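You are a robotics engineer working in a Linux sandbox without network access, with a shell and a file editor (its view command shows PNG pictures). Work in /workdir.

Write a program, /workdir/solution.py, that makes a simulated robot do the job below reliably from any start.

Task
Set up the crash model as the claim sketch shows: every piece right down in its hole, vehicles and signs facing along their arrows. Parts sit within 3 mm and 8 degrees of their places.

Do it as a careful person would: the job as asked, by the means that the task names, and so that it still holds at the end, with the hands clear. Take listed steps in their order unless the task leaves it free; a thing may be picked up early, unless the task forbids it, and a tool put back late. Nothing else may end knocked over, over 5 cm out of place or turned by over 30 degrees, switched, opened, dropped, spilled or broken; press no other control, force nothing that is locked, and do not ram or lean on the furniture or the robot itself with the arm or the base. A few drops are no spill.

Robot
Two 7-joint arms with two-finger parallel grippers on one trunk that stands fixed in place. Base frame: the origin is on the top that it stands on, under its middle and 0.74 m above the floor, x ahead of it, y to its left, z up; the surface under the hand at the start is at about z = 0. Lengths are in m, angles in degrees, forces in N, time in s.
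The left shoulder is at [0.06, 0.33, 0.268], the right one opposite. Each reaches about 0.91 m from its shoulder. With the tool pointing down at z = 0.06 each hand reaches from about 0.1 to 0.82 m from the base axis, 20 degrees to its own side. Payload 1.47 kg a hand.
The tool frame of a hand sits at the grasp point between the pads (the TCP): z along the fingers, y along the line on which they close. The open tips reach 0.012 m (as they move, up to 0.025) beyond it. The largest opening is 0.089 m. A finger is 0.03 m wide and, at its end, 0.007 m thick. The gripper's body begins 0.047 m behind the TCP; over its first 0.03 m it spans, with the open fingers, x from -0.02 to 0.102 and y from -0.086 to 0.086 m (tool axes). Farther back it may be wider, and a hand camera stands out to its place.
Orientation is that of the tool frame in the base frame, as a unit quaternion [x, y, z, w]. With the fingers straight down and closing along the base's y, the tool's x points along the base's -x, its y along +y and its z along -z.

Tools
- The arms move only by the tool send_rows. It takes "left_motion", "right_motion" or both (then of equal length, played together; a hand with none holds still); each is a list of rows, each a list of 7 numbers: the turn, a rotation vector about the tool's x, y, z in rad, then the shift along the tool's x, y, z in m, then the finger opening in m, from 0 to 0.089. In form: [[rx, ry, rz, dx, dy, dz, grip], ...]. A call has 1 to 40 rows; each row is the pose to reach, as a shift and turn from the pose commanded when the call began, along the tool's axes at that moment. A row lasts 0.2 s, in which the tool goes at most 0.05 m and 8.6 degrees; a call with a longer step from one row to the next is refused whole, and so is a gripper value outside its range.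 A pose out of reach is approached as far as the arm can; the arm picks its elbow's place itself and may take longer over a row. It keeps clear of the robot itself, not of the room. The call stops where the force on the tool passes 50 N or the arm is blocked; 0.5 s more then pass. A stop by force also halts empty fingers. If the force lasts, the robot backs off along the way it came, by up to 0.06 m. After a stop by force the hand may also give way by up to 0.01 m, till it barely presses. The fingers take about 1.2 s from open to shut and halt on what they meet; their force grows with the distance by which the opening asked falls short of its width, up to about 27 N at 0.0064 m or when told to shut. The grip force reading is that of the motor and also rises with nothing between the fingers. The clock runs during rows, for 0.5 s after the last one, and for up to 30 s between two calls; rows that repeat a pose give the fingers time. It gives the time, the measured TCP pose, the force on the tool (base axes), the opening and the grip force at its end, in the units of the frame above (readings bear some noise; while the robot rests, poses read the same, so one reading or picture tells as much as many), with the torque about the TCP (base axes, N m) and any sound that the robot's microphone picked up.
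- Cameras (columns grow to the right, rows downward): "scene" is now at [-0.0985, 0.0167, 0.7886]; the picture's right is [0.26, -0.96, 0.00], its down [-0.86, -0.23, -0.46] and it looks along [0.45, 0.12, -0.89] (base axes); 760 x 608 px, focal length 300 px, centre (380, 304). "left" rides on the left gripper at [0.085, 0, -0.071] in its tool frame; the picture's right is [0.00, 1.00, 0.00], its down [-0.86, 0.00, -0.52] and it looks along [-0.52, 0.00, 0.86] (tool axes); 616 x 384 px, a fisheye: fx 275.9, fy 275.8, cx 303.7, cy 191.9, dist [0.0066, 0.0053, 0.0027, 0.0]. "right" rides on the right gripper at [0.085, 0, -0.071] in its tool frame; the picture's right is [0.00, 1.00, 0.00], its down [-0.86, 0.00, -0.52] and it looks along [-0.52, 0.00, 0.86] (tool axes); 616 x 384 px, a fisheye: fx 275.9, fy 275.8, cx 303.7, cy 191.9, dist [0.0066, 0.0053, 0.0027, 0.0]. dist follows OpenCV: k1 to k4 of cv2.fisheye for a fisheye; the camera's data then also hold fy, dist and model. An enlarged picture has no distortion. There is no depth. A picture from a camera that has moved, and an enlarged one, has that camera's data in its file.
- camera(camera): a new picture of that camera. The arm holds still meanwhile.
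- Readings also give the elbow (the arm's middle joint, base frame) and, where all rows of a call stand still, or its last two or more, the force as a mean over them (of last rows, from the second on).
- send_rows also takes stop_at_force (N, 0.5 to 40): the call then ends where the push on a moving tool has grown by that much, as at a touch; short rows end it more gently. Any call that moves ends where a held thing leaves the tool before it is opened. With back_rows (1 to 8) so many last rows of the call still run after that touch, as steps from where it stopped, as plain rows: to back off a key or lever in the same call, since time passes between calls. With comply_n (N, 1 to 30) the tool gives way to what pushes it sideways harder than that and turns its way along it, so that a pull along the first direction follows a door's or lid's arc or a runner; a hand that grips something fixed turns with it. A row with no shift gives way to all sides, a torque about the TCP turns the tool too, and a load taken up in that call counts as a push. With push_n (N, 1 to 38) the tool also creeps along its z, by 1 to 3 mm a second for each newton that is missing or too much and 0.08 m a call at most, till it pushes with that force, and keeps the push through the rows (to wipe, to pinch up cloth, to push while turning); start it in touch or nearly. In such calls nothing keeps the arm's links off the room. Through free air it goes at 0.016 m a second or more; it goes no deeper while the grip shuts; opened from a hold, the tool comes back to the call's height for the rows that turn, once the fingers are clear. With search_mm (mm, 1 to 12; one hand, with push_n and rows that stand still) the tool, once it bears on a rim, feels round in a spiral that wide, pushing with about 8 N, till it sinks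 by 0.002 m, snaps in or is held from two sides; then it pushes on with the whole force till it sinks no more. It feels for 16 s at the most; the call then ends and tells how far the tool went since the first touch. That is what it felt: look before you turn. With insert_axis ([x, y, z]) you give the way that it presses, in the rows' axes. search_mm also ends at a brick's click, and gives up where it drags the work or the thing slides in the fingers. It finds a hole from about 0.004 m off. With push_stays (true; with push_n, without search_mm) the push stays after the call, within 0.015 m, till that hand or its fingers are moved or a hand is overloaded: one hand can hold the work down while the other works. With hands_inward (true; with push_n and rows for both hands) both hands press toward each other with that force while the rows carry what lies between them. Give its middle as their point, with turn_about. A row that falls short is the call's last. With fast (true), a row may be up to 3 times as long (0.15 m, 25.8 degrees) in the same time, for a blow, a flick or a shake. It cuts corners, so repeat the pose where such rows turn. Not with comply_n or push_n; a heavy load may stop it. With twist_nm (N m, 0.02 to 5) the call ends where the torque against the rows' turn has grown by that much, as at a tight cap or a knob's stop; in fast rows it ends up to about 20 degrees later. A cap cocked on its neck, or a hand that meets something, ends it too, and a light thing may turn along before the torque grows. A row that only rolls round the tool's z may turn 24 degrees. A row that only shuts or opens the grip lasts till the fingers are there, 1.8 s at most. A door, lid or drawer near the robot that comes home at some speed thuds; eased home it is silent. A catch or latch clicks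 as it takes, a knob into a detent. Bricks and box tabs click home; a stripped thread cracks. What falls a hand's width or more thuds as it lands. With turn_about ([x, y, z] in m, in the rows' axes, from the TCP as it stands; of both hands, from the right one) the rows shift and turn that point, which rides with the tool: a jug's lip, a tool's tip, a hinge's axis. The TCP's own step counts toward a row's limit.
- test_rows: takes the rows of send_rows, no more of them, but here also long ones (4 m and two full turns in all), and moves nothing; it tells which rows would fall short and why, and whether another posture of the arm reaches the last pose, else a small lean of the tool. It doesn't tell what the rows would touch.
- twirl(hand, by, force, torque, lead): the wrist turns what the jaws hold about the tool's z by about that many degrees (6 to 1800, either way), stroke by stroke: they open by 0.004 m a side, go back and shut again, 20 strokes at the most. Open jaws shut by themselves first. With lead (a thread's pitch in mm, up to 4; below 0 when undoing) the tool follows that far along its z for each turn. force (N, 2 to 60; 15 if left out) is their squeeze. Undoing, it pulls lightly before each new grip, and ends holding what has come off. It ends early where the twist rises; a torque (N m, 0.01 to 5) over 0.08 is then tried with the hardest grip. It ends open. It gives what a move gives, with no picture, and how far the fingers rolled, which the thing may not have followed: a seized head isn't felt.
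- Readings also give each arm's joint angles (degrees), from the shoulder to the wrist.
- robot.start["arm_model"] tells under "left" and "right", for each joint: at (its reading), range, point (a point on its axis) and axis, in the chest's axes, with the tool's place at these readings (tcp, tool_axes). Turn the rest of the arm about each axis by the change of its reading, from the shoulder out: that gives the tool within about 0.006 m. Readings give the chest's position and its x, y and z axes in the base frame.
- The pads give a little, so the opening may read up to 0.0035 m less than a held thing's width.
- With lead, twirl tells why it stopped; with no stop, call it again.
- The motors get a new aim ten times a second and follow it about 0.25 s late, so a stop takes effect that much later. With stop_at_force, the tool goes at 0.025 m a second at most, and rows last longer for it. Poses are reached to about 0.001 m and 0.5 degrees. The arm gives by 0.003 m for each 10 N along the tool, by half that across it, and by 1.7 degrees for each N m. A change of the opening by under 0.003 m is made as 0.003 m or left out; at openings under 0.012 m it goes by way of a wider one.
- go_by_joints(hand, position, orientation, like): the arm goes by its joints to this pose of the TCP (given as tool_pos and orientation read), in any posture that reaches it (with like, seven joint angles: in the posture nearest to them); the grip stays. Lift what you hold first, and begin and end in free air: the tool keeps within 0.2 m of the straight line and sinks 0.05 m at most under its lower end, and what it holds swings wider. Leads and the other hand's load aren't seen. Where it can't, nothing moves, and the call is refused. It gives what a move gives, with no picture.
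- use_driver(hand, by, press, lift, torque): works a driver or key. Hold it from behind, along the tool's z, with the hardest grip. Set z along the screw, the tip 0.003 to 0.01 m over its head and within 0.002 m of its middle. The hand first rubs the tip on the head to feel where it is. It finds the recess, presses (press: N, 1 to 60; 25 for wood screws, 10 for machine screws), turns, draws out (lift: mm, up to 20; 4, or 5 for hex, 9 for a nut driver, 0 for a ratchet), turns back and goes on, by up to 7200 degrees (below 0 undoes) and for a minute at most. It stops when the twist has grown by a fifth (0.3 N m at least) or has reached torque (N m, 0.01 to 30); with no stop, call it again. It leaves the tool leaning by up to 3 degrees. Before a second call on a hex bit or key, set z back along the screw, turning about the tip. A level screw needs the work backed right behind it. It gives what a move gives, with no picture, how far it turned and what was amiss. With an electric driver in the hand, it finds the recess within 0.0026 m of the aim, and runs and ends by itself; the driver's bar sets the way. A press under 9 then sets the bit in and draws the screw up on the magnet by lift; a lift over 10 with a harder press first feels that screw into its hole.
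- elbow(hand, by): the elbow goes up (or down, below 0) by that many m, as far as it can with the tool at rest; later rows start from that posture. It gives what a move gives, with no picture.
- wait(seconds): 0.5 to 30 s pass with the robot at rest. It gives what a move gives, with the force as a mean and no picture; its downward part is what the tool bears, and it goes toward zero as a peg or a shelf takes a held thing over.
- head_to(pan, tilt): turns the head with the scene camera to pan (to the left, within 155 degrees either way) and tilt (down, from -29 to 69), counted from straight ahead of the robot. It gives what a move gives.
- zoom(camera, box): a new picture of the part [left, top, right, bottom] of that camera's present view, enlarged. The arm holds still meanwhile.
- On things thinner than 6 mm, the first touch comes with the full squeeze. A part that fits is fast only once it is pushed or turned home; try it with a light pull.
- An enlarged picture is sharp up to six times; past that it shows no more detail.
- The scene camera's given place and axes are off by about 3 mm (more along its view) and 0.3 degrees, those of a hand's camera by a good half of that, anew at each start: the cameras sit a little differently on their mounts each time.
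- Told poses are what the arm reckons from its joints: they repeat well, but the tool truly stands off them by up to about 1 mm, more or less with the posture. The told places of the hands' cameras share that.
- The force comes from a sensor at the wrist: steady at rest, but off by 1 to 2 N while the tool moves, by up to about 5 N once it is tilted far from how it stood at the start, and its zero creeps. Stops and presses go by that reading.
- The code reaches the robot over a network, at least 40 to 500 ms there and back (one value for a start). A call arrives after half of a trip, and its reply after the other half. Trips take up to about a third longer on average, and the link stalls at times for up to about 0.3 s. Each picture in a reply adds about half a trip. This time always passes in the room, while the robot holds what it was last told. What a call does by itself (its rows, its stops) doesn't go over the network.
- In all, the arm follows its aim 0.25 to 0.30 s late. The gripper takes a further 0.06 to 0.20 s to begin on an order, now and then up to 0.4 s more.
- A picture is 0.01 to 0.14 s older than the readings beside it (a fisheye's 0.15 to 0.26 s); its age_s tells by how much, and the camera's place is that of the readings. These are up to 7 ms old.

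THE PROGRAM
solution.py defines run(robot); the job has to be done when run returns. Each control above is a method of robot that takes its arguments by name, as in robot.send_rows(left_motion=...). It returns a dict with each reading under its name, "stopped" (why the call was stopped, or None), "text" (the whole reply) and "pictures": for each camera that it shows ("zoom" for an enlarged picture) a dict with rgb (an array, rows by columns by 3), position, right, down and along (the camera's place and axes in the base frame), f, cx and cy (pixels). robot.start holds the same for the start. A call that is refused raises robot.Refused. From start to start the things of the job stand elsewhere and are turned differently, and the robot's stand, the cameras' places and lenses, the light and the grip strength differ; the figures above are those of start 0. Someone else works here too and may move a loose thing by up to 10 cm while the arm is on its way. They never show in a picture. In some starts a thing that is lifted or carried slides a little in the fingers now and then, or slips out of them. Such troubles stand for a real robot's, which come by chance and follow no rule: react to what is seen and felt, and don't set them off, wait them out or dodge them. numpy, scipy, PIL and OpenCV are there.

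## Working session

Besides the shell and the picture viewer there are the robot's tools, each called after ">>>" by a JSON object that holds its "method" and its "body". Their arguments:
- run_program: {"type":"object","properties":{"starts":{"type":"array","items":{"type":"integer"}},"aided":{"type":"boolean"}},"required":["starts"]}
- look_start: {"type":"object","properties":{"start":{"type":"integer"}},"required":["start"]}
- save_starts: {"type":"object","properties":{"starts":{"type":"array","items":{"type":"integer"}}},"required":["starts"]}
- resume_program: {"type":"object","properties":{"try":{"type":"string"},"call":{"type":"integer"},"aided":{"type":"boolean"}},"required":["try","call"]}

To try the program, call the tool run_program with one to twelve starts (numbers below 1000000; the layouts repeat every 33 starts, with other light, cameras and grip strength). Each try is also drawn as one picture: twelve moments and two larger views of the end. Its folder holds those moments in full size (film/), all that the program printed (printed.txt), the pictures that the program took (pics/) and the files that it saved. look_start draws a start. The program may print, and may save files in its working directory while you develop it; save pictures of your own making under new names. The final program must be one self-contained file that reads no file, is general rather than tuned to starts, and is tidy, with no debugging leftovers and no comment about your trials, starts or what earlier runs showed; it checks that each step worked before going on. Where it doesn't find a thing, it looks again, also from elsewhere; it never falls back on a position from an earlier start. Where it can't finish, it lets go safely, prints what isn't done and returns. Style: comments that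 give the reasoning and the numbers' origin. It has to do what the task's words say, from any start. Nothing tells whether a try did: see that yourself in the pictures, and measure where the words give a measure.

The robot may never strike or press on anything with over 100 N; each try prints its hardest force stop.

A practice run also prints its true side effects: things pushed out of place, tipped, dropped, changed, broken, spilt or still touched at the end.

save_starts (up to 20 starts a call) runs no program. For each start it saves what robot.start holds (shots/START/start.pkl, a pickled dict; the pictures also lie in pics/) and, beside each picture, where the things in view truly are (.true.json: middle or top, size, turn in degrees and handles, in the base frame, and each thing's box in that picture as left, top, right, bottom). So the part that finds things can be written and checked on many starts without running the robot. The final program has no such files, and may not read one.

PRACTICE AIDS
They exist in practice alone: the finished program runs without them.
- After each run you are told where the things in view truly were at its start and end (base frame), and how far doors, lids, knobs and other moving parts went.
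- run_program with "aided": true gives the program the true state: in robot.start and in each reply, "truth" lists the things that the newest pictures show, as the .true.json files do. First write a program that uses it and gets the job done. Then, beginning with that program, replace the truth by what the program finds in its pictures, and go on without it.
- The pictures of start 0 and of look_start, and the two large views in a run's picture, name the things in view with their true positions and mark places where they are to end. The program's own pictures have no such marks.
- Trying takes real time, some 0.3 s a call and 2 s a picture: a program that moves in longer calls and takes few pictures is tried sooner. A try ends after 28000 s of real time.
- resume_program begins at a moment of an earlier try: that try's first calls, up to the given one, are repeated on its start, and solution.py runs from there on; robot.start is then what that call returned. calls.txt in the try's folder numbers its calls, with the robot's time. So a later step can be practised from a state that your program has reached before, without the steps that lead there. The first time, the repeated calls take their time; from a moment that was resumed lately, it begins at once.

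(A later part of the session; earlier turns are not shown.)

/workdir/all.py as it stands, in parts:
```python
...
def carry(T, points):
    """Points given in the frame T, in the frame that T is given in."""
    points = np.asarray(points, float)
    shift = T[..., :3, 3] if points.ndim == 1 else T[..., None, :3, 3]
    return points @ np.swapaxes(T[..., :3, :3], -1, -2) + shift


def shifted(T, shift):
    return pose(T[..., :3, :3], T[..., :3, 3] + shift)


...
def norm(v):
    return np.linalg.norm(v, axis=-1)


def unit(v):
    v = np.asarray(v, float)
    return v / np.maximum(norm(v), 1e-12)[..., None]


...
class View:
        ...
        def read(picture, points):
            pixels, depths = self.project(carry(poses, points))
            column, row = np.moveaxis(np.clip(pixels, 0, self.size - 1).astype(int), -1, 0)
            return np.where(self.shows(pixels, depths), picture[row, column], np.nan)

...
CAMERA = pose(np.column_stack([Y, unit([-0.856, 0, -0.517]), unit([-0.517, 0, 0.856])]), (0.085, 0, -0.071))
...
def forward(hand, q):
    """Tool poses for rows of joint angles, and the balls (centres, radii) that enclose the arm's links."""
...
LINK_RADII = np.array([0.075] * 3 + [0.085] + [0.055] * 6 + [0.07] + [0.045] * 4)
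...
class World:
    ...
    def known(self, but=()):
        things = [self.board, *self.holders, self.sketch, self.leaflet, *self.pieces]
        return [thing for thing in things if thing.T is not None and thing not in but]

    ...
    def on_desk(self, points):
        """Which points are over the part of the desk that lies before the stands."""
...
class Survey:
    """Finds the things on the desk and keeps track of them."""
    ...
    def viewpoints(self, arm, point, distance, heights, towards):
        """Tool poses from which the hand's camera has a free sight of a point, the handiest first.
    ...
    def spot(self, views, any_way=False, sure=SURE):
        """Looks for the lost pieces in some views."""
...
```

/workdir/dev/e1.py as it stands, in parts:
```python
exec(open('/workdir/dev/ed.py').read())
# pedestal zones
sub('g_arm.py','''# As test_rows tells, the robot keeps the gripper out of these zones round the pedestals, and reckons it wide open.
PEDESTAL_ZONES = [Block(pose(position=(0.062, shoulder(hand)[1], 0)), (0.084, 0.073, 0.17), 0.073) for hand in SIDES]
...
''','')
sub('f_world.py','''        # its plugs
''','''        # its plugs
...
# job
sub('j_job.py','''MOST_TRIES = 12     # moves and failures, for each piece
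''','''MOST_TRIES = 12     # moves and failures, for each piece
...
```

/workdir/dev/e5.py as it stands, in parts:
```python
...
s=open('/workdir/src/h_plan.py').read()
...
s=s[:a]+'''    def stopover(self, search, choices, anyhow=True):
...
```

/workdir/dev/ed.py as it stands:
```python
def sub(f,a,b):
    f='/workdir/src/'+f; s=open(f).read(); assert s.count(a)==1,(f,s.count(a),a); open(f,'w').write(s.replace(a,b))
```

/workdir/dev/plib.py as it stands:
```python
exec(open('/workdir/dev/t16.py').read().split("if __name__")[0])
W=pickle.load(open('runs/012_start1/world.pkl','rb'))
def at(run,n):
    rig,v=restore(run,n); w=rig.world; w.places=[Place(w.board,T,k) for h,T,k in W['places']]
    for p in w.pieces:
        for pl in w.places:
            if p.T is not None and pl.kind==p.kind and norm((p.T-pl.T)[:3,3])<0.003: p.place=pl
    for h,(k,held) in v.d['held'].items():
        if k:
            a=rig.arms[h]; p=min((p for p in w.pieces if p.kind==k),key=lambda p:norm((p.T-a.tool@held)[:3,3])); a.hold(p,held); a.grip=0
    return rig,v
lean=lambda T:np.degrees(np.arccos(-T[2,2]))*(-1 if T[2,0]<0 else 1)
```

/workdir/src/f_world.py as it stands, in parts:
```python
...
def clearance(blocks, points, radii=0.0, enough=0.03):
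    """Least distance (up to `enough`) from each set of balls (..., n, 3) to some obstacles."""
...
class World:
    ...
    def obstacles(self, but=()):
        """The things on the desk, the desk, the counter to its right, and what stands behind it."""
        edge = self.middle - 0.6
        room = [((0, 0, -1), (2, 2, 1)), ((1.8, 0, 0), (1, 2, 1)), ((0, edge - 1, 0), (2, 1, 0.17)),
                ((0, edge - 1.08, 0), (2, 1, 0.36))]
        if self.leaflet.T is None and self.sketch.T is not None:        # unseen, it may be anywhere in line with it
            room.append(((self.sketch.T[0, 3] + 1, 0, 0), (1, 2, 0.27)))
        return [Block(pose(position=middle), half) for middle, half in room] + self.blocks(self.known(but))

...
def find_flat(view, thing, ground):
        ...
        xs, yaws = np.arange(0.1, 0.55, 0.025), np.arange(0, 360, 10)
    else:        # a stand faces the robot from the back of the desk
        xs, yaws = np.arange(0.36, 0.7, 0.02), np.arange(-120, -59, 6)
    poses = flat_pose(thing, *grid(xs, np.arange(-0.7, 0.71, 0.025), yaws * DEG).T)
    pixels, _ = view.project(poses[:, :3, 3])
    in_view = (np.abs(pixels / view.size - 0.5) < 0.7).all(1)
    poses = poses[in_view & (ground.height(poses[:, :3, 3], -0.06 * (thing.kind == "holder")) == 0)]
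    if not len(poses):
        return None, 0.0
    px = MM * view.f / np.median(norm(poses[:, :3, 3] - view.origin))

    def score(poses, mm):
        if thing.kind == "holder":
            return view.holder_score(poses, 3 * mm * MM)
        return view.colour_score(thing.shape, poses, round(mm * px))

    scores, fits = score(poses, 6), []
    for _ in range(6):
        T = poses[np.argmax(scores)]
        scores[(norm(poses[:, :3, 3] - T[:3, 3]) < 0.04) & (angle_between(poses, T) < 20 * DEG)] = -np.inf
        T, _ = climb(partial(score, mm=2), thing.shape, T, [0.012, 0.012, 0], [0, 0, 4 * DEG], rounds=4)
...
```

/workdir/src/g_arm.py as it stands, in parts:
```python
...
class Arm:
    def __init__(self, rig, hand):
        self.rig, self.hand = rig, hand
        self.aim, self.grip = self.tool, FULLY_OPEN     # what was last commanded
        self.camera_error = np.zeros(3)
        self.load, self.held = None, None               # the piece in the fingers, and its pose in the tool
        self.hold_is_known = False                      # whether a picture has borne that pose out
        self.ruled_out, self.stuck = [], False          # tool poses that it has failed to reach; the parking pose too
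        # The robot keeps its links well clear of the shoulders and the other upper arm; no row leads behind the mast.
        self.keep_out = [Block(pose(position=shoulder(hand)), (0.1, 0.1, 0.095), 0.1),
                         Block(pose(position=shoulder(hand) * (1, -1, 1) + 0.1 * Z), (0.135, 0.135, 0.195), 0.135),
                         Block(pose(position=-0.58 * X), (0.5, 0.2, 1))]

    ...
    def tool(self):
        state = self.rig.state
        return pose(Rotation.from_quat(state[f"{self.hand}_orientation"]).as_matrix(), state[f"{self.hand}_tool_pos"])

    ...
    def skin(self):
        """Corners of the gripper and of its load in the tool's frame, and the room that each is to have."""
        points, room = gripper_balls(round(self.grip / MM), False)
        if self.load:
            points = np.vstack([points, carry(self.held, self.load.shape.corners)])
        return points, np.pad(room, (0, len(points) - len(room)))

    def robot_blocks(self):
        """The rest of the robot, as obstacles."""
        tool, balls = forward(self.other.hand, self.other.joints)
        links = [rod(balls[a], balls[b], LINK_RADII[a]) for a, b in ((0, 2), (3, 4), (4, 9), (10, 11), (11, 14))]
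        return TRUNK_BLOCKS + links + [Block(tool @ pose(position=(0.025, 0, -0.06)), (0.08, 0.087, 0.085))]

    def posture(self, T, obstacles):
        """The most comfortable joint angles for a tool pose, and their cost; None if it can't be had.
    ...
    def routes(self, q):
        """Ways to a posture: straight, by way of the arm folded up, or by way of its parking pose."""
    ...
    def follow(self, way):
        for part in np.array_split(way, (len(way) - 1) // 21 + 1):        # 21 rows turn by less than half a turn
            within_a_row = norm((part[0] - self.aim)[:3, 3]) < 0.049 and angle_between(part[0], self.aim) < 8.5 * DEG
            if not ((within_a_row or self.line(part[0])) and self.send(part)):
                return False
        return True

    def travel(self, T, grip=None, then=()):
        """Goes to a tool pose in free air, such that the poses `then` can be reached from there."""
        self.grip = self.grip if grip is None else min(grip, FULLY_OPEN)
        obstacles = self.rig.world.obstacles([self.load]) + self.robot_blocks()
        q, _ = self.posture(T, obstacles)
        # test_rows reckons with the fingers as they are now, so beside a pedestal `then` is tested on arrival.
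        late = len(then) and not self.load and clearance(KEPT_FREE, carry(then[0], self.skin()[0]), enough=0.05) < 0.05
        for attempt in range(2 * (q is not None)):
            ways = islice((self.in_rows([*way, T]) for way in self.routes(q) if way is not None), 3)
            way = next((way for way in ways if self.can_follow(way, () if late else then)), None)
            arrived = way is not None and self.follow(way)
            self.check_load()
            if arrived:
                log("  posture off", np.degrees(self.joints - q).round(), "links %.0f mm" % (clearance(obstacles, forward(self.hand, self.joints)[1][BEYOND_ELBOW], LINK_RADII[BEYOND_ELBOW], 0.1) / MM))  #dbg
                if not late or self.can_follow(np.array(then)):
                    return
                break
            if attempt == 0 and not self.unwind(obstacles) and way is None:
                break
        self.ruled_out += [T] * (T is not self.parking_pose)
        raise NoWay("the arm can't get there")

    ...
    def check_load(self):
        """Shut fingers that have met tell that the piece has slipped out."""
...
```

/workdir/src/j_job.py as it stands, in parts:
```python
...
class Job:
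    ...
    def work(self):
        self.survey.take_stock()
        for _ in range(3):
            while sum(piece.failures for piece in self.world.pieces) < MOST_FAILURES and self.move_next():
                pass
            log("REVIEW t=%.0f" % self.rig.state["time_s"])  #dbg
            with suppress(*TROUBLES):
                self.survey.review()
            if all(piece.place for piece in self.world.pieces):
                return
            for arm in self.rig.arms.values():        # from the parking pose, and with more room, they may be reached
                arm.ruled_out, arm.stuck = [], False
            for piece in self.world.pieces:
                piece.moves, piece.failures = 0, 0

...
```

View /workdir/v/room.png

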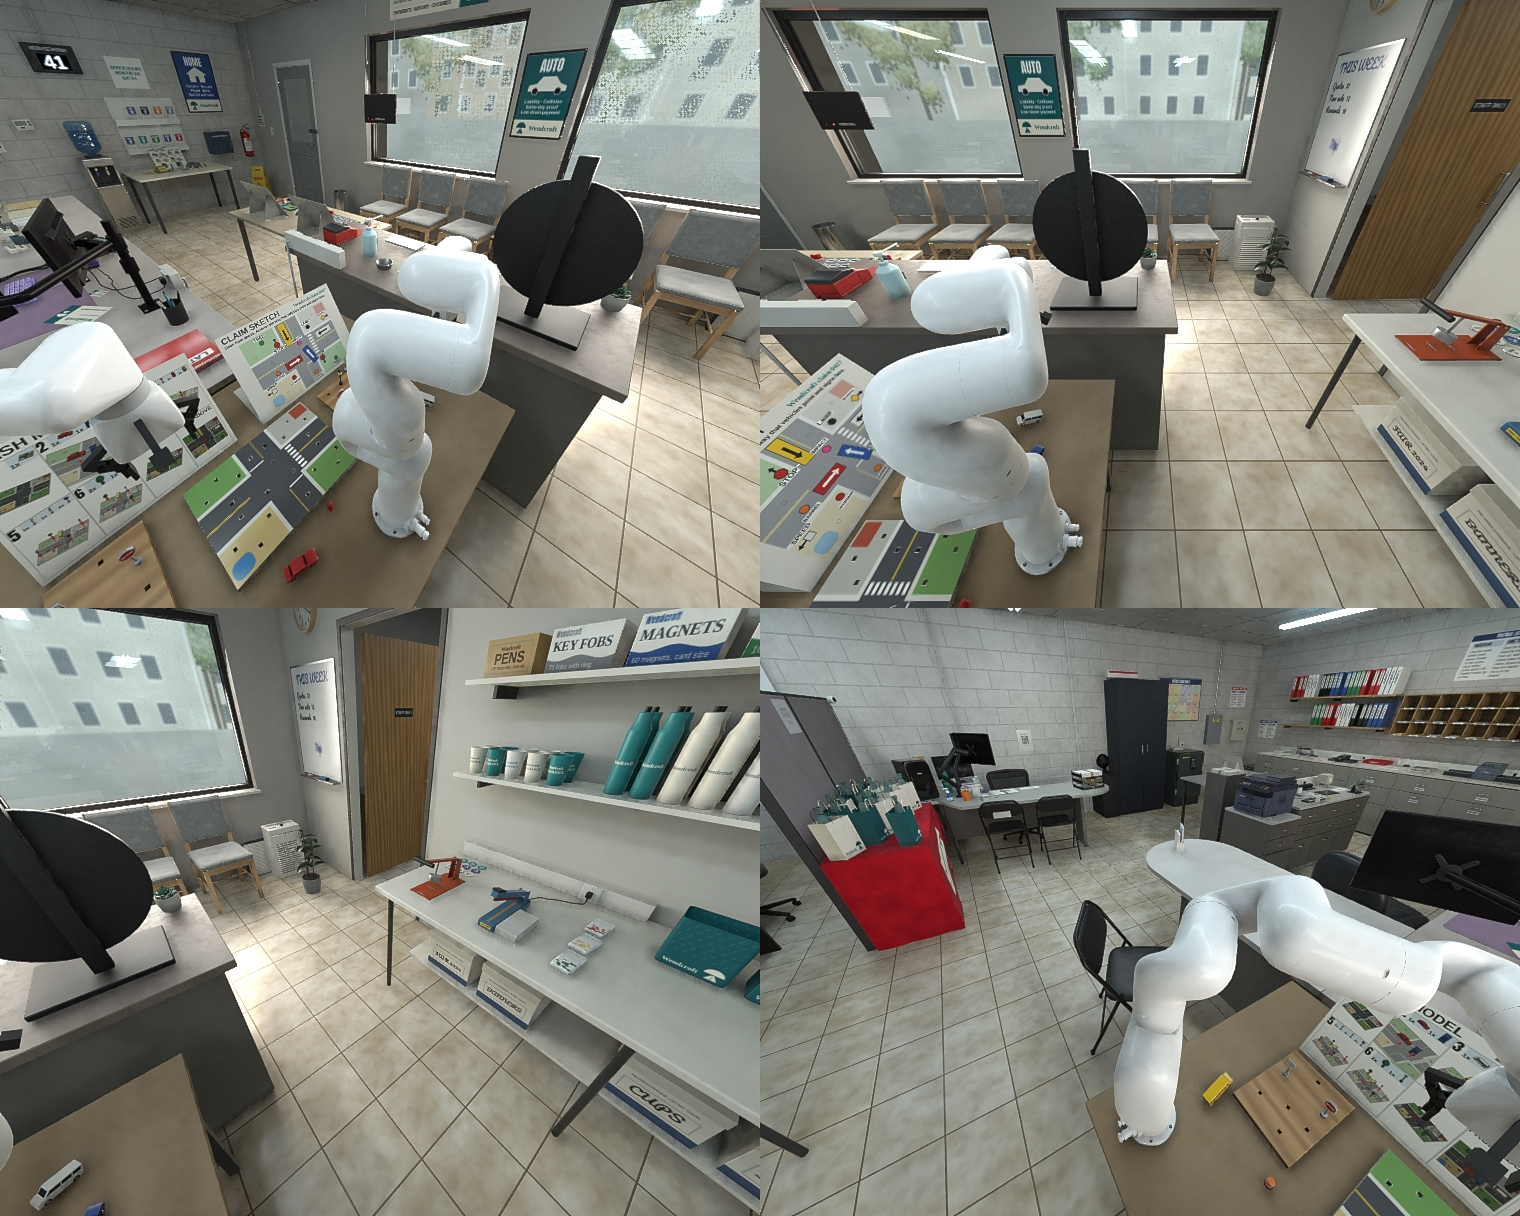

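```bash
cd /workdir; cp -r src src_bak10; cat > /tmp/e.py <<'E'
exec(open('dev/ed.py').read())
sub('f_world.py','''        """The things on the desk, the desk, the counter to its right, and what stands behind it."""
        edge = self.middle - 0.6
        room = [((0, 0, -1), (2, 2, 1)), ((1.8, 0, 0), (1, 2, 1)), ((0, edge - 1, 0), (2, 1, 0.17)),
                ((0, edge - 1.08, 0), (2, 1, 0.36))]
''','''        """The things on the desk, and the room as boxes (middle, half size) that leave it some centimetres.

        These are the desk, what stands behind it, the counter to its right, the things on that and its tall wheel.
        """
        edge = self.middle - 0.6
        room = [((0, 0, -1), (2, 2, 1)), ((1.8, 0, 0), (1, 2, 1)), ((0, edge - 1, 0), (2, 1, 0.17)),
                ((0, edge - 1.08, 0), (2, 1, 0.36)), ((0, edge - 1.24, 0), (0.3, 1, 0.75))]
''')
sub('g_arm.py','''        self.ruled_out, self.stuck = [], False          # tool poses that it has failed to reach; the parking pose too
''','''        self.ruled_out, self.stuck = [], False          # tool poses that it has failed to reach; the parking pose too
        self.bumps = []                                 # where the tool was bound when it met something unknown
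''')
sub('g_arm.py','''            return None
        return shifted(tools, lift[:, None] * Z)
''','''            return None
        tools, bumps = shifted(tools, lift[:, None] * Z), np.reshape(self.bumps, (-1, 1, 3))
        too_near = norm(tools[:, :3, 3] - bumps) < np.minimum(norm(self.aim[:3, 3] - bumps) - 0.01, 0.08)
        return None if too_near.any() else tools
''')
sub('g_arm.py','''    def travel(self, T, grip=None, then=()):''','''    def shun(self, way):
        """The tool has met something on this way: it goes back by three rows, and later routes keep off the spot."""
        reached = np.argmin(norm(way[:, :3, 3] - self.tool[:3, 3]))
        self.bumps.append(way[min(reached + 1, len(way) - 1), :3, 3])
        if reached:
            self.follow(way[:reached][::-1][:3])

    def travel(self, T, grip=None, then=()):''')
sub('g_arm.py','''            arrived = way is not None and self.follow(way)
            self.check_load()
''','''            arrived = way is not None and self.follow(way)
            if way is not None and "force" in (self.rig.state["stopped"] or ""):
                self.shun(way)
            self.check_load()
''')
sub('j_job.py','''                arm.ruled_out, arm.stuck = [], False
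''','''                arm.ruled_out, arm.bumps, arm.stuck = [], [], False
''')
E
python /tmp/e.py; python dev/build.py; cat dev/build.py; cat > /tmp/a.py <<'E'
exec(open('/workdir/dev/plib.py').read())
rig,v=at('029_start178',118)
a=rig.arms['right']; w=rig.world
print(w.middle, a.tool[:3,3], np.degrees(a.joints))
_,v2=at('029_start178',119); r2=_
T=r2.arms['right'].tool; print(T[:3,3])
q,c=a.posture(T,w.obstacles()+a.robot_blocks()); print(None if q is None else np.degrees(q),c)
if q is not None:
  for way in a.routes(q):
    print(None if way is None else (len(way), way[:,:3,3].min(0), way[:,:3,3].max(0)))
for m in (0.22,0.12,0,-0.2):
    w.middle=m; room=w.obstacles()[:5]
    q,c=a.posture(a.parking_pose,room); T,b=forward('right',q)
    print(m,c,clearance(room,carry(T,a.skin()[0]),a.skin()[1],0.3),clearance(room,b,LINK_RADII,0.3))
E
python /tmp/a.py; ls runs | grep "^w_" | tr '\n' ' '
```

```text
2798 lines
import glob,sys,re
s=''.join(open(f).read() for f in sorted(glob.glob('/workdir/src/*.py')))
if '--final' in sys.argv: s=''.join(l for l in s.splitlines(True) if not l.rstrip().endswith('#dbg'))
else: s+=open('/workdir/dev/dbg.py').read()
compile(s,'solution.py','exec'); open('/workdir/solution.py','w').write(s); print(len(s.splitlines()),'lines')
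0.1337395822942387 [ 0.592 -0.359  0.29 ] [ 15.1   6.3 -18.1 100.9  -0.8  67.4  27.4]
[-0.092 -0.352  0.289]
[-140.726  -79.826  -14.604  154.842  -14.78    98.023    3.   ] 0.6443372505526087
None
(57, array([-0.095, -0.627,  0.291]), array([ 0.592, -0.352,  0.724]))
0.22 0.21576329622471574 0.04311025175452232 0.04586199700832366
0.12 0.061626931544495014 0.08818003535270691 0.14325765550136565
0 0.061626931544495014 0.11967547237873077 0.2501693832874298
-0.2 0.061626931544495014 0.2937421202659607 0.2720613956451416
w_0 w_1 w_10 w_11 w_12 w_13 w_14 w_15 w_16 w_17 w_18 w_19 w_2 w_20 w_21 w_22 w_23 w_24 w_25 w_26 w_27 w_28 w_29 w_3 w_30 w_31 w_32 w_4 w_5 w_6 w_7 w_8 w_9 
```

```bash
cd /workdir; sed -i 's/((0, edge - 1.24, 0), (0.3, 1, 0.75))\]/((0, edge - 1.24, 0), (0.3, 1, 2))]/' src/f_world.py; python dev/build.py; cat > /tmp/a.py <<'E'
exec(open('/workdir/dev/plib.py').read())
rig,v=at('029_start178',118)
a=rig.arms['right']; w=rig.world
r2,v2=at('029_start178',119)
T=r2.arms['right'].tool; print(T[:3,3])
for m in (0.134,0.22):
  w.middle=m
  q,c=a.posture(T,w.obstacles()+a.robot_blocks()); print(None if q is None else np.degrees(q),c)
  if q is not None:
    for way in a.routes(q):
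      print(None if way is None else (len(way), way[::5,:3,3].round(2).tolist()))
E
python /tmp/a.py; (OMP_NUM_THREADS=1 python dev/mock.py w_5 0.05 1 2>&1 | tail -8 > /tmp/m1.txt &  OMP_NUM_THREADS=1 python dev/mock.py w_11 0.05 2 2>&1 | tail -8 > /tmp/m2.txt; wait); cat /tmp/m1.txt /tmp/m2.txt
```

```text
2798 lines
[-0.092 -0.352  0.289]
[-140.726  -79.826  -14.604  154.842  -14.78    98.023    3.   ] 0.6443372505526087
None
[-140.726  -79.826  -14.604  154.842  -14.78    98.023    3.   ] 0.6443372505526087
None
The model is set up.
truly placed 15 robot s 545 real s 190
peak MB 557.676
Setback: the car won't go in
Setback: the car won't go in
The model is set up.
truly placed 15 robot s 707 real s 183
peak MB 544.044
```

```bash
cd /workdir; cat > /tmp/a.py <<'E'
exec(open('/workdir/dev/plib.py').read())
import sys
rig,v=at('029_start178',118)
w=rig.world; s=Survey(rig)
for h,a in rig.arms.items():
    q=a.parking_posture; T=a.parking_pose
    rig.state[h+'_joint angles']=np.degrees(q); rig.state[h+'_tool_pos']=T[:3,3]; rig.state[h+'_orientation']=Rotation.from_matrix(T[:3,:3]).as_quat(); a.aim=T
for p in w.pieces: p.T=None
orig=World.obstacles
def nowheel(self,but=()):
    o=orig(self,but); del o[4]; return o
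m=float(sys.argv[1]); d=m-w.middle
for t in w.known(): t.T=shifted(t.T,Y*d)
w.middle=m
for dist,heights in ((0.38,(65,80,50)),(0.25,(55,70,45))):
  for name,f in (('before',nowheel),('after',orig)):
    World.obstacles=f; print(dist,name)
    for x in (0.26,0.2,0.14,0.08,0.02,-0.03):
        row=''
        for y in np.arange(-0.08,-0.49,-0.05):
            P=np.array([x,y,0.02])
            if not w.on_desk(P[None])[0]: row+='   . '; continue
            res='   X '
            for h in ('right','left'):
                a=rig.arms[h]; ob=w.obstacles()+a.robot_blocks(); ok=False
                for k,T in enumerate(s.viewpoints(a,P,dist,heights,np.zeros(3))[:4]):
                    q,_=a.posture(T,ob)
                    if any(way is not None for way in a.routes(q)):
                        cam=carry(T,CAMERA[:3,3]); sight=P+np.arange(0.055,dist,0.01)[:,None]*unit(cam-P)
                        res='  %s%d%s'%(h[0],k,'h' if clearance(ob,sight)<0.012 else ' '); ok=True; break
                if ok: break
            row+=res
        print('%5.2f'%x,row,flush=True)
E
(OMP_NUM_THREADS=1 python /tmp/a.py 0.12 > /tmp/o1.txt 2>&1 & OMP_NUM_THREADS=1 python /tmp/a.py 0.22 > /tmp/o2.txt 2>&1; wait); cat /tmp/o1.txt /tmp/o2.txt
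```

```text
0.38 before
 0.26   r0   r0   r0   r0   r0   r0   r0   r0   r0 
 0.20   r0   r0   r0   r0   r0   r0   r0   r0   r0 
 0.14   r0   r0   r0   r0   r0   r0   r0   r0   r0 
 0.08   r0   r0   r0   r0    .    .    .   r0   r0 
 0.02   r0   r0   r0   r0   r0    .   r0   r0   r0 
-0.03   r0   r0   r0   r0   r2    .   r0   r0   r0 
0.38 after
 0.26   r0   r0   r0   r0   r0   r0   r0   r0   r0 
 0.20   r0   r0   r0   r0   r0   r0   r0   r0   r0 
 0.14   r0   r0   r0   r0   r0   r0   r0   r0   r0 
 0.08   r0   r0   r0   r0    .    .    .   r0   r0 
 0.02   r0   r0   r0   r0   r0    .    X    X    X 
-0.03   r0   r0   r0   r0   r2    .    X    X   r3h
0.25 before
 0.26   r0   r0   r0   r0   r0   r0   r0   r0   r0 
 0.20   r0   r0   r0   r0   r0   r0   r0   r0   r0 
 0.14   r0   r0   r0   r0   r0   r0   r0   r0    X 
 0.08   r0   r0   r0   r0    .    .    .    X    X 
 0.02   r0   r0   r0   r0    X    .    X    X    X 
-0.03    X   r1   r1   r0    X    .    X    X    X 
0.25 after
 0.26   r0   r0   r0   r0   r0   r0   r0   r0   r0 
 0.20   r0   r0   r0   r0   r0   r0   r0   r0   r0 
 0.14   r0   r0   r0   r0   r0   r0   r0   r0    X 
 0.08   r0   r0   r0   r0    .    .    .    X    X 
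 0.02   r0   r0   r0   r0    X    .    X    X    X 
-0.03    X   r1   r1   r0    X    .    X    X    X 
0.38 before
 0.26   r0   r0   r0   r0   r0   r0   r0    .    . 
 0.20   r0   r0   r0   r0   r0   r0   r0    .    . 
 0.14   r0   r0   r0   r0   r0   r0   r0    .    . 
 0.08   r0   r0   r0   r0    .    .    .    .    . 
 0.02   r0   r0   r0   r0   r0    .    X    .    . 
-0.03   r0   r0   r0   r0   r2    .   r1h   .    . 
0.38 after
 0.26   r0   r0   r0   r0   r0   r0   r0    .    . 
 0.20   r0   r0   r0   r0   r0   r0   r0    .    . 
 0.14   r0   r0   r0   r0   r0   r0   r0    .    . 
 0.08   r0   r0   r0   r0    .    .    .    .    . 
 0.02   r0   r0   r0   r0   r0    .    X    .    . 
-0.03   r0   r0   r0   r0   r2    .    X    .    . 
0.25 before
 0.26   r0   r0   r0   r0   r0   r0   r0    .    . 
 0.20   r0   r0   r0   r0   r0   r0   r0    .    . 
 0.14   r0   r0   r0   r0   r0   l0    X    .    . 
 0.08   r0   r0   r0   r0    .    .    .    .    . 
 0.02   r0   r0   r0   r0    X    .    X    .    . 
-0.03    X   r1   r1   r0    X    .    X    .    . 
0.25 after
 0.26   r0   r0   r0   r0   r0   r0   r0    .    . 
 0.20   r0   r0   r0   r0   r0   r0   l0    .    . 
 0.14   r0   r0   r0   r0   r0   l0    X    .    . 
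 0.08   r0   r0   r0   r0    .    .    .    .    . 
 0.02   r0   r0   r0   r0    X    .    X    .    . 
-0.03    X   r1   r1   r0    X    .    X    .    . 
```

```bash
cd /workdir; cat > /tmp/a.py <<'E'
import pickle,numpy as np
for n in range(33):
    W=pickle.load(open('runs/w_%d/world.pkl'%n,'rb')); th=W['things']; b=th[0][1][:3,3]
    P=[(k,T[:3,3].round(2)[:2].tolist()) for k,T in th[5:] if T[0,3]<0.2 and abs(T[1,3])>0.2]
    print(n,b.round(2)[:2],P)
E
python /tmp/a.py; ls runs | grep -E "^02[0-9]" | tr '\n' ' '
```

```text
0 [0.35 0.12] [('barrel', [0.16, 0.58])]
1 [0.34 0.11] [('car', [0.18, 0.42]), ('barrel', [0.16, 0.24])]
2 [0.3  0.02] [('barrel', [0.19, -0.41])]
3 [0.35 0.02] [('car', [0.06, 0.24]), ('pickup', [0.13, -0.24]), ('barrel', [0.19, 0.32])]
4 [0.3  0.07] [('car', [0.17, 0.31]), ('van', [0.18, -0.33]), ('bus', [0.19, 0.51])]
5 [0.34 0.22] [('car', [0.13, 0.45]), ('bus', [0.19, 0.56])]
6 [0.35 0.12] [('bus', [0.12, 0.52]), ('barrel', [0.17, 0.4])]
7 [0.35 0.07] [('bus', [0.19, 0.46]), ('hydrant', [0.19, 0.24]), ('tree', [0.18, -0.26])]
8 [0.35 0.12] [('car', [0.1, 0.24])]
9 [0.35 0.02] [('van', [0.19, -0.35]), ('bus', [0.17, 0.46])]
10 [0.35 0.12] [('tree', [0.19, -0.26])]
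11 [0.35 0.22] [('bus', [0.18, 0.51]), ('barrel', [0.16, 0.49])]
12 [0.34 0.02] [('van', [0.18, -0.42]), ('barrel', [0.1, -0.25])]
13 [0.35 0.12] [('car', [0.14, 0.48]), ('van', [0.13, -0.21])]
14 [0.35 0.02] []
15 [ 0.35 -0.03] [('car', [0.13, 0.22]), ('barrel', [0.16, 0.28])]
16 [0.35 0.12] [('car', [0.11, 0.46]), ('tree', [0.19, 0.59])]
17 [ 0.34 -0.18] [('pickup', [0.14, -0.5]), ('van', [0.18, -0.63]), ('hydrant', [0.18, -0.22])]
18 [0.3  0.17] [('car', [0.15, 0.51]), ('van', [0.07, -0.2]), ('barrel', [0.1, 0.6]), ('tree', [0.18, -0.28])]
19 [0.35 0.12] [('bus', [0.18, 0.36])]
20 [0.35 0.07] [('car', [0.16, 0.46]), ('barrel', [0.14, 0.25])]
21 [0.36 0.07] [('bus', [0.13, 0.45]), ('barrel', [0.13, 0.24])]
22 [ 0.34 -0.08] [('tree', [0.11, -0.48])]
23 [0.34 0.12] [('car', [0.13, 0.4])]
24 [ 0.35 -0.08] [('pickup', [0.19, -0.41]), ('barrel', [0.1, -0.23])]
25 [0.35 0.02] [('bus', [0.16, 0.2]), ('barrel', [0.18, 0.46]), ('barrel', [0.16, -0.26]), ('tree', [-0.01, -0.24])]
26 [0.35 0.12] [('car', [0.18, 0.44]), ('bus', [0.09, 0.22]), ('barrel', [0.15, 0.28])]
27 [0.35 0.02] [('van', [0.19, -0.32]), ('hydrant', [0.19, 0.36])]
28 [0.35 0.08] [('car', [0.17, 0.36]), ('bus', [0.18, 0.53])]
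29 [0.35 0.02] [('car', [0.15, 0.2]), ('hydrant', [0.2, 0.35]), ('barrel', [0.19, 0.28])]
30 [0.35 0.02] [('car', [0.14, 0.28]), ('pickup', [0.12, -0.23]), ('bus', [0.16, 0.45])]
31 [ 0.3  -0.03] [('bus', [0.16, 0.39]), ('barrel', [0.08, -0.44])]
32 [0.35 0.12] []
020_start0 020_start25 020_start26 020_start28 020_start30 020_start4 020_start5 021_start4 022_start30 023_start12 023_start23 023_start24 023_start30 023_start32 023_start4 023_start8 024_start10 024_start11 024_start18 024_start20 024_start29 024_start7 024_start9 025_start20 026_start14 026_start15 026_start16 026_start17 026_start21 026_start29 026_start31 027_start103 027_start109 027_start110 027_start117 027_start119 027_start124 027_start129 028_start110 028_start117 028_start137 028_start143 028_start149 028_start154 028_start156 028_start17 029_start167 029_start171 029_start176 029_start178 029_start187 029_start199 029_start201 
```

```bash
cd /workdir; for pair in "25 18" "31 12"; do for n in $pair; do (OMP_NUM_THREADS=1 python dev/mock.py w_$n 0.0 0 2>&1 | tail -8 > /tmp/m$n.txt) & done; wait; done; tail /tmp/m25.txt /tmp/m18.txt /tmp/m31.txt /tmp/m12.txt; grep -c "no way" runs/mock_w_{25,18,31,12}_0/log.txt; grep -a "MOVE tree\|found tree" runs/mock_w_25_0/log.txt
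```

```text
==> /tmp/m25.txt <==
The model is set up.
truly placed 15 robot s 550 real s 200
peak MB 443.74

==> /tmp/m18.txt <==
The model is set up.
truly placed 15 robot s 488 real s 187
peak MB 530.56

==> /tmp/m31.txt <==
The model is set up.
truly placed 15 robot s 625 real s 179
peak MB 437.456

==> /tmp/m12.txt <==
The model is set up.
truly placed 15 robot s 623 real s 276
peak MB 449.124
runs/mock_w_25_0/log.txt:0
runs/mock_w_18_0/log.txt:0
runs/mock_w_31_0/log.txt:0
runs/mock_w_12_0/log.txt:0
[26]   found tree scene 0.99 [  17. -245.   14.] up 0.11
[26]   found tree scene 0.99 [482. 342.  34.] up 1.00
[163] MOVE tree up 1.00 left w32 tip [-3. -7. 26.] lean -10/-10 cost 4.2 -> OWN t=415
[177] MOVE tree up 0.11 left w39 tip [-1.  5. 41.] lean -40/-40 cost 12.0 -> ROUGH t=467
[184] MOVE tree up 0.11 left w32 tip [-5.  1. 26.] lean 45/-40 cost 8.9 -> OWN t=495
```

```bash
cd /workdir; python dev/build.py; cp solution.py dev/solution_031.py
```

```text
2798 lines
```

>>> {"method": "run_program", "body": {"starts": [217,225,231,203,224,226,223]}}

```text
start 217: the program ran to its end; ended at 1205 s after 617 calls; force stops 0; side effects: none; picture: runs/031_start217/film.png
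truly, at the start (base frame, m): model pickup middle [0.167, -0.035, 0.018], turned 116.0 degrees; model car middle [0.104, 0.123, 0.016], turned 0.0 degrees; model bus middle [0.176, 0.359, 0.022], turned 102.0 degrees; model van middle [0.221, -0.329, 0.014], turned -179.0 degrees; model barrel middle [0.38, 0.334, 0.016], turned -91.0 degrees; model barrel middle [0.234, -0.094, 0.016], turned -32.0 degrees; model hydrant middle [0.204, 0.565, 0.018], turned 6.0 degrees; impact marker middle [0.315, -0.2, 0.04], turned -90.0 degrees; stop sign middle [0.375, -0.143, 0.046], turned -90.0 degrees; stop sign middle [0.375, 0.377, 0.046], turned -90.0 degrees; speed limit sign middle [0.375, 0.487, 0.046], turned -90.0 degrees; school sign middle [0.353, -0.348, 0.039], turned 140.0 degrees; model street lamp middle [0.435, -0.198, 0.05], turned -90.0 degrees; model tree middle [0.282, -0.384, 0.035], turned -65.0 degrees; model tree middle [0.447, 0.568, 0.035], turned 149.0 degrees; claim sketch middle [0.622, -0.095, 0.133], turned -90.0 degrees
truly, at the end (base frame, m): model pickup middle [0.32, 0.087, 0.029], turned 15.0 degrees; model car middle [0.328, 0.16, 0.027], turned -90.0 degrees; model bus middle [0.438, 0.142, 0.033], turned -180.0 degrees; model van middle [0.372, -0.005, 0.031], turned 90.0 degrees; model barrel middle [0.245, 0.098, 0.027], turned 0.0 degrees; model barrel middle [0.328, 0.23, 0.027], turned 0.0 degrees; model hydrant middle [0.28, 0.186, 0.029], turned -90.0 degrees; impact marker middle [0.382, 0.108, 0.042], turned 90.0 degrees; stop sign middle [0.28, 0.048, 0.048], turned -90.0 degrees; stop sign middle [0.42, 0.186, 0.048], turned 90.0 degrees; speed limit sign middle [0.28, 0.27, 0.048], turned -180.0 degrees; school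 sign middle [0.42, -0.03, 0.05], turned -1.0 degrees; model street lamp middle [0.42, 0.048, 0.052], turned -180.0 degrees; model tree middle [0.245, -0.005, 0.046], turned 178.0 degrees; model tree middle [0.455, 0.23, 0.046], turned -180.0 degrees; candy bowl middle [0.5, -0.74, 0.183], turned 0.0 degrees
The model is set up.

start 225: the program ran to its end; ended at 1147 s after 694 calls; force stops 0; side effects: none; picture: runs/031_start225/film.png
truly, at the start (base frame, m): model pickup middle [0.25, -0.461, 0.018], turned 150.0 degrees; model car middle [0.213, 0.432, 0.014], turned -147.0 degrees; model bus middle [0.111, 0.176, 0.022], turned 114.0 degrees; model van middle [0.183, -0.323, 0.014], turned -65.0 degrees; model barrel middle [0.458, 0.459, 0.016], turned -74.0 degrees; model barrel middle [0.485, -0.209, 0.016], turned 126.0 degrees; model hydrant middle [0.182, 0.352, 0.008], turned 95.0 degrees; impact marker middle [0.311, -0.301, 0.04], turned -89.0 degrees; stop sign middle [0.37, -0.243, 0.046], turned -89.0 degrees; stop sign middle [0.38, 0.267, 0.046], turned -86.0 degrees; speed limit sign middle [0.372, 0.377, 0.046], turned -86.0 degrees; school sign middle [0.492, -0.406, 0.039], turned 118.0 degrees; model street lamp middle [0.43, -0.297, 0.05], turned -89.0 degrees; model tree middle [0.446, -0.549, 0.013], turned -4.0 degrees; model tree middle [0.452, 0.237, 0.035], turned 54.0 degrees; crossroads board middle [0.35, 0.02, 0.01], turned -90.0 degrees
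truly, at the end (base frame, m): model pickup middle [0.32, -0.013, 0.029], turned 15.0 degrees; model car middle [0.328, 0.06, 0.027], turned -90.0 degrees; model bus middle [0.438, 0.042, 0.033], turned 180.0 degrees; model van middle [0.372, -0.105, 0.031], turned 90.0 degrees; model barrel middle [0.245, -0.002, 0.027], turned -90.0 degrees; model barrel middle [0.328, 0.13, 0.027], turned -87.0 degrees; model hydrant middle [0.28, 0.086, 0.029], turned 2.0 degrees; impact marker middle [0.382, 0.008, 0.042], turned -89.0 degrees; stop sign middle [0.42, 0.086, 0.048], turned 90.0 degrees; stop sign middle [0.28, -0.052, 0.048], turned -90.0 degrees; speed limit sign middle [0.28, 0.17, 0.048], turned -180.0 degrees; school sign middle [0.42, -0.13, 0.05], turned 0.0 degrees; model street lamp middle [0.42, -0.052, 0.052], turned -90.0 degrees; model tree middle [0.245, -0.105, 0.046], turned -179.0 degrees; model tree middle [0.455, 0.13, 0.046], turned -89.0 degrees; lollipop middle [0.501, -0.81, 0.167], turned 0.0 degrees
Setback: the speed sign slipped out
The model is set up.

start 231: the program ran to its end; ended at 1129 s after 736 calls; force stops 0; side effects: none; picture: runs/031_start231/film.png
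truly, at the start (base frame, m): model pickup middle [0.224, -0.329, 0.018], turned -170.0 degrees; model car middle [0.082, 0.164, 0.016], turned -158.0 degrees; model bus middle [0.453, 0.381, 0.023], turned 13.0 degrees; model van middle [0.353, -0.333, 0.019], turned -89.0 degrees; model barrel middle [0.161, 0.576, 0.016], turned -118.0 degrees; model barrel middle [0.176, -0.159, 0.016], turned -60.0 degrees; model hydrant middle [0.11, 0.49, 0.018], turned 112.0 degrees; impact marker middle [0.315, -0.2, 0.04], turned -90.0 degrees; stop sign middle [0.375, -0.143, 0.046], turned -90.0 degrees; stop sign middle [0.345, 0.361, 0.046], turned -97.0 degrees; speed limit sign middle [0.358, 0.471, 0.046], turned -97.0 degrees; school sign middle [0.484, -0.238, 0.039], turned -153.0 degrees; model street lamp middle [0.435, -0.198, 0.05], turned -90.0 degrees; model tree middle [0.431, -0.338, 0.035], turned -89.0 degrees; model tree middle [0.46, 0.336, 0.035], turned 63.0 degrees; crossroads board middle [0.35, 0.12, 0.01], turned -90.0 degrees
truly, at the end (base frame, m): model pickup middle [0.32, 0.087, 0.029], turned 15.0 degrees; model car middle [0.328, 0.16, 0.027], turned -90.0 degrees; model bus middle [0.438, 0.142, 0.033], turned 180.0 degrees; model van middle [0.372, -0.005, 0.031], turned 89.0 degrees; model barrel middle [0.328, 0.23, 0.027], turned -180.0 degrees; model barrel middle [0.245, 0.098, 0.027], turned -88.0 degrees; model hydrant middle [0.28, 0.186, 0.029], turned 89.0 degrees; impact marker middle [0.382, 0.108, 0.042], turned -90.0 degrees; stop sign middle [0.28, 0.048, 0.048], turned -90.0 degrees; stop sign middle [0.42, 0.186, 0.048], turned 90.0 degrees; speed limit sign middle [0.28, 0.27, 0.048], turned 180.0 degrees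; school sign middle [0.42, -0.03, 0.05], turned 0.0 degrees; model street lamp middle [0.42, 0.048, 0.052], turned 90.0 degrees; model tree middle [0.455, 0.23, 0.046], turned 92.0 degrees; model tree middle [0.245, -0.005, 0.046], turned 2.0 degrees; candy bowl middle [0.5, -0.74, 0.183], turned 0.0 degrees
Setback: the van slipped out
Setback: the barrel slipped out
Setback: the tree slipped out
The model is set up.

start 203: the program ran to its end; ended at 1205 s after 661 calls; force stops 0; side effects: none; picture: runs/031_start203/film.png
truly, at the start (base frame, m): model pickup middle [0.185, -0.104, 0.018], turned -125.0 degrees; model car middle [0.134, 0.451, 0.016], turned -178.0 degrees; model bus middle [0.178, 0.558, 0.014], turned 83.0 degrees; model van middle [0.342, -0.249, 0.019], turned 21.0 degrees; model barrel middle [0.359, 0.427, 0.016], turned 142.0 degrees; model barrel middle [0.285, -0.204, 0.016], turned -75.0 degrees; model hydrant middle [0.49, 0.43, 0.018], turned 60.0 degrees; impact marker middle [0.342, -0.076, 0.04], turned -91.0 degrees; stop sign middle [0.403, -0.021, 0.046], turned -91.0 degrees; stop sign middle [0.375, 0.477, 0.046], turned -90.0 degrees; speed limit sign middle [0.375, 0.587, 0.046], turned -90.0 degrees; school sign middle [0.446, -0.25, 0.039], turned -98.0 degrees; model street lamp middle [0.462, -0.077, 0.05], turned -91.0 degrees; model tree middle [0.073, 0.113, 0.035], turned 51.0 degrees; model tree middle [0.384, 0.692, 0.035], turned 77.0 degrees; model piece holder middle [0.367, -0.072, 0.009], turned -91.0 degrees
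truly, at the end (base frame, m): model pickup middle [0.32, 0.187, 0.029], turned 15.0 degrees; model car middle [0.328, 0.26, 0.027], turned -90.0 degrees; model bus middle [0.438, 0.242, 0.033], turned 180.0 degrees; model van middle [0.372, 0.095, 0.031], turned 90.0 degrees; model barrel middle [0.328, 0.33, 0.027], turned -180.0 degrees; model barrel middle [0.245, 0.198, 0.027], turned 180.0 degrees; model hydrant middle [0.28, 0.286, 0.029], turned -179.0 degrees; impact marker middle [0.382, 0.208, 0.042], turned -1.0 degrees; stop sign middle [0.42, 0.286, 0.048], turned 91.0 degrees; stop sign middle [0.28, 0.148, 0.048], turned -89.0 degrees; speed limit sign middle [0.28, 0.37, 0.048], turned 180.0 degrees; school sign middle [0.42, 0.07, 0.05], turned 1.0 degrees; model street lamp middle [0.42, 0.148, 0.052], turned -90.0 degrees; model tree middle [0.245, 0.095, 0.046], turned 2.0 degrees; model tree middle [0.455, 0.33, 0.046], turned -90.0 degrees; candy bowl middle [0.5, -0.64, 0.183], turned 0.0 degrees
Setback: the car is not where it was
Setback: the bus is not where it was
The model is set up.

start 224: the program ran to its end; ended at 1068 s after 681 calls; force stops 0; side effects: none; picture: runs/031_start224/film.png
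truly, at the start (base frame, m): model pickup middle [0.136, 0.037, 0.018], turned 99.0 degrees; model car middle [0.177, 0.444, 0.016], turned 95.0 degrees; model bus middle [0.083, 0.223, 0.022], turned 140.0 degrees; model van middle [0.07, -0.105, 0.019], turned -46.0 degrees; model barrel middle [0.15, 0.278, 0.016], turned -68.0 degrees; model barrel middle [0.482, -0.096, 0.016], turned -143.0 degrees; model hydrant middle [0.492, 0.406, 0.018], turned 37.0 degrees; impact marker middle [0.308, -0.24, 0.04], turned -91.0 degrees; stop sign middle [0.369, -0.185, 0.046], turned -91.0 degrees; stop sign middle [0.375, 0.377, 0.046], turned -90.0 degrees; speed limit sign middle [0.375, 0.487, 0.046], turned -90.0 degrees; school sign middle [0.389, -0.376, 0.005], turned 180.0 degrees; model street lamp middle [0.428, -0.241, 0.05], turned -91.0 degrees; model tree middle [0.496, -0.153, 0.035], turned 92.0 degrees; model tree middle [0.312, 0.578, 0.035], turned -133.0 degrees; claim sketch middle [0.628, -0.105, 0.133], turned -89.0 degrees
truly, at the end (base frame, m): model pickup middle [0.323, 0.084, 0.029], turned 16.0 degrees; model car middle [0.331, 0.157, 0.027], turned -89.0 degrees; model bus middle [0.441, 0.141, 0.033], turned -179.0 degrees; model van middle [0.377, -0.007, 0.031], turned 91.0 degrees; model barrel middle [0.329, 0.227, 0.027], turned -179.0 degrees; model barrel middle [0.248, 0.094, 0.027], turned -89.0 degrees; model hydrant middle [0.282, 0.182, 0.029], turned -88.0 degrees; impact marker middle [0.385, 0.106, 0.042], turned -89.0 degrees; stop sign middle [0.284, 0.044, 0.048], turned -89.0 degrees; stop sign middle [0.422, 0.184, 0.048], turned 91.0 degrees; speed limit sign middle [0.281, 0.266, 0.048], turned 180.0 degrees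; school sign middle [0.426, -0.032, 0.05], turned -1.0 degrees; model street lamp middle [0.424, 0.046, 0.052], turned -180.0 degrees; model tree middle [0.25, -0.009, 0.046], turned -179.0 degrees; model tree middle [0.456, 0.229, 0.046], turned 90.0 degrees; candy bowl middle [0.5, -0.74, 0.183], turned 0.0 degrees
Setback: the barrel didn't come between the pads
Setback: the barrel is not where it was
Setback: the school sign didn't come between the pads
Setback: the school sign didn't come between the pads
The model is set up.

start 226: the program ran to its end; ended at 1063 s after 674 calls; force stops 1, the hardest at 50 N; side effects: none; picture: runs/031_start226/film.png
truly, at the start (base frame, m): model pickup middle [0.348, -0.402, 0.018], turned 28.0 degrees; model car middle [0.169, 0.357, 0.016], turned 103.0 degrees; model bus middle [0.174, 0.529, 0.022], turned 30.0 degrees; model van middle [0.068, -0.104, 0.019], turned -178.0 degrees; model barrel middle [0.298, 0.272, 0.009], turned 28.0 degrees; model barrel middle [0.118, -0.014, 0.016], turned 167.0 degrees; model hydrant middle [0.502, 0.547, 0.018], turned 17.0 degrees; impact marker middle [0.315, -0.25, 0.04], turned -90.0 degrees; stop sign middle [0.375, -0.193, 0.046], turned -90.0 degrees; stop sign middle [0.38, 0.314, 0.046], turned -95.0 degrees; speed limit sign middle [0.389, 0.424, 0.046], turned -95.0 degrees; school sign middle [0.495, -0.259, 0.039], turned -166.0 degrees; model street lamp middle [0.435, -0.248, 0.05], turned -90.0 degrees; model tree middle [0.442, -0.503, 0.013], turned -122.0 degrees; model tree middle [0.48, 0.35, 0.035], turned 18.0 degrees; claim sketch middle [0.624, -0.155, 0.133], turned -90.0 degrees
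truly, at the end (base frame, m): model pickup middle [0.32, 0.037, 0.029], turned 15.0 degrees; model car middle [0.328, 0.11, 0.027], turned -90.0 degrees; model bus middle [0.438, 0.092, 0.033], turned -180.0 degrees; model van middle [0.372, -0.055, 0.031], turned 90.0 degrees; model barrel middle [0.245, 0.048, 0.027], turned 90.0 degrees; model barrel middle [0.328, 0.18, 0.027], turned 90.0 degrees; model hydrant middle [0.28, 0.136, 0.029], turned -90.0 degrees; impact marker middle [0.382, 0.058, 0.042], turned -180.0 degrees; stop sign middle [0.28, -0.002, 0.048], turned -91.0 degrees; stop sign middle [0.42, 0.136, 0.048], turned 90.0 degrees; speed limit sign middle [0.28, 0.22, 0.048], turned -180.0 degrees; school sign middle [0.42, -0.08, 0.05], turned -1.0 degrees; model street lamp middle [0.42, -0.002, 0.052], turned 179.0 degrees; model tree middle [0.455, 0.18, 0.046], turned -90.0 degrees; model tree middle [0.245, -0.055, 0.046], turned 1.0 degrees; lollipop middle [0.501, -0.76, 0.167], turned 0.0 degrees
Setback: the van didn't come between the pads
Setback: the stop sign has to be seen from another side
The model is set up.

start 223: the program ran to its end; ended at 1147 s after 698 calls; force stops 0; side effects: none; picture: runs/031_start223/film.png
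truly, at the start (base frame, m): model pickup middle [0.43, -0.442, 0.018], turned -97.0 degrees; model car middle [0.255, 0.305, 0.025], turned -90.0 degrees; model bus middle [0.161, 0.205, 0.022], turned -97.0 degrees; model van middle [0.252, -0.318, 0.029], turned -87.0 degrees; model barrel middle [0.181, 0.457, 0.016], turned -148.0 degrees; model barrel middle [0.162, -0.259, 0.016], turned -101.0 degrees; model hydrant middle [0.302, 0.45, 0.018], turned 35.0 degrees; impact marker middle [0.31, -0.29, 0.04], turned -87.0 degrees; stop sign middle [0.368, -0.23, 0.046], turned -87.0 degrees; stop sign middle [0.375, 0.277, 0.046], turned -90.0 degrees; speed limit sign middle [0.375, 0.387, 0.046], turned -90.0 degrees; school sign middle [0.293, -0.472, 0.039], turned 82.0 degrees; model street lamp middle [0.43, -0.282, 0.05], turned -87.0 degrees; model tree middle [0.017, -0.245, 0.013], turned 94.0 degrees; model tree middle [0.482, 0.342, 0.035], turned 98.0 degrees; claim sketch middle [0.618, -0.255, 0.133], turned -91.0 degrees
truly, at the end (base frame, m): model pickup middle [0.32, -0.013, 0.029], turned 15.0 degrees; model car middle [0.328, 0.06, 0.027], turned -90.0 degrees; model bus middle [0.438, 0.042, 0.033], turned -179.0 degrees; model van middle [0.372, -0.105, 0.031], turned 90.0 degrees; model barrel middle [0.328, 0.13, 0.027], turned 178.0 degrees; model barrel middle [0.245, -0.002, 0.027], turned 180.0 degrees; model hydrant middle [0.28, 0.086, 0.029], turned 1.0 degrees; impact marker middle [0.382, 0.008, 0.042], turned 180.0 degrees; stop sign middle [0.42, 0.086, 0.048], turned 90.0 degrees; stop sign middle [0.28, -0.052, 0.048], turned -89.0 degrees; speed limit sign middle [0.28, 0.17, 0.048], turned -180.0 degrees; school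 sign middle [0.42, -0.13, 0.05], turned 0.0 degrees; model street lamp middle [0.42, -0.052, 0.052], turned 0.0 degrees; model tree middle [0.455, 0.13, 0.046], turned 1.0 degrees; model tree middle [0.245, -0.105, 0.046], turned -90.0 degrees; lollipop middle [0.501, -0.81, 0.167], turned 0.0 degrees
Setback: the bus slipped out
Setback: the bus is not where it was
The model is set up.
```

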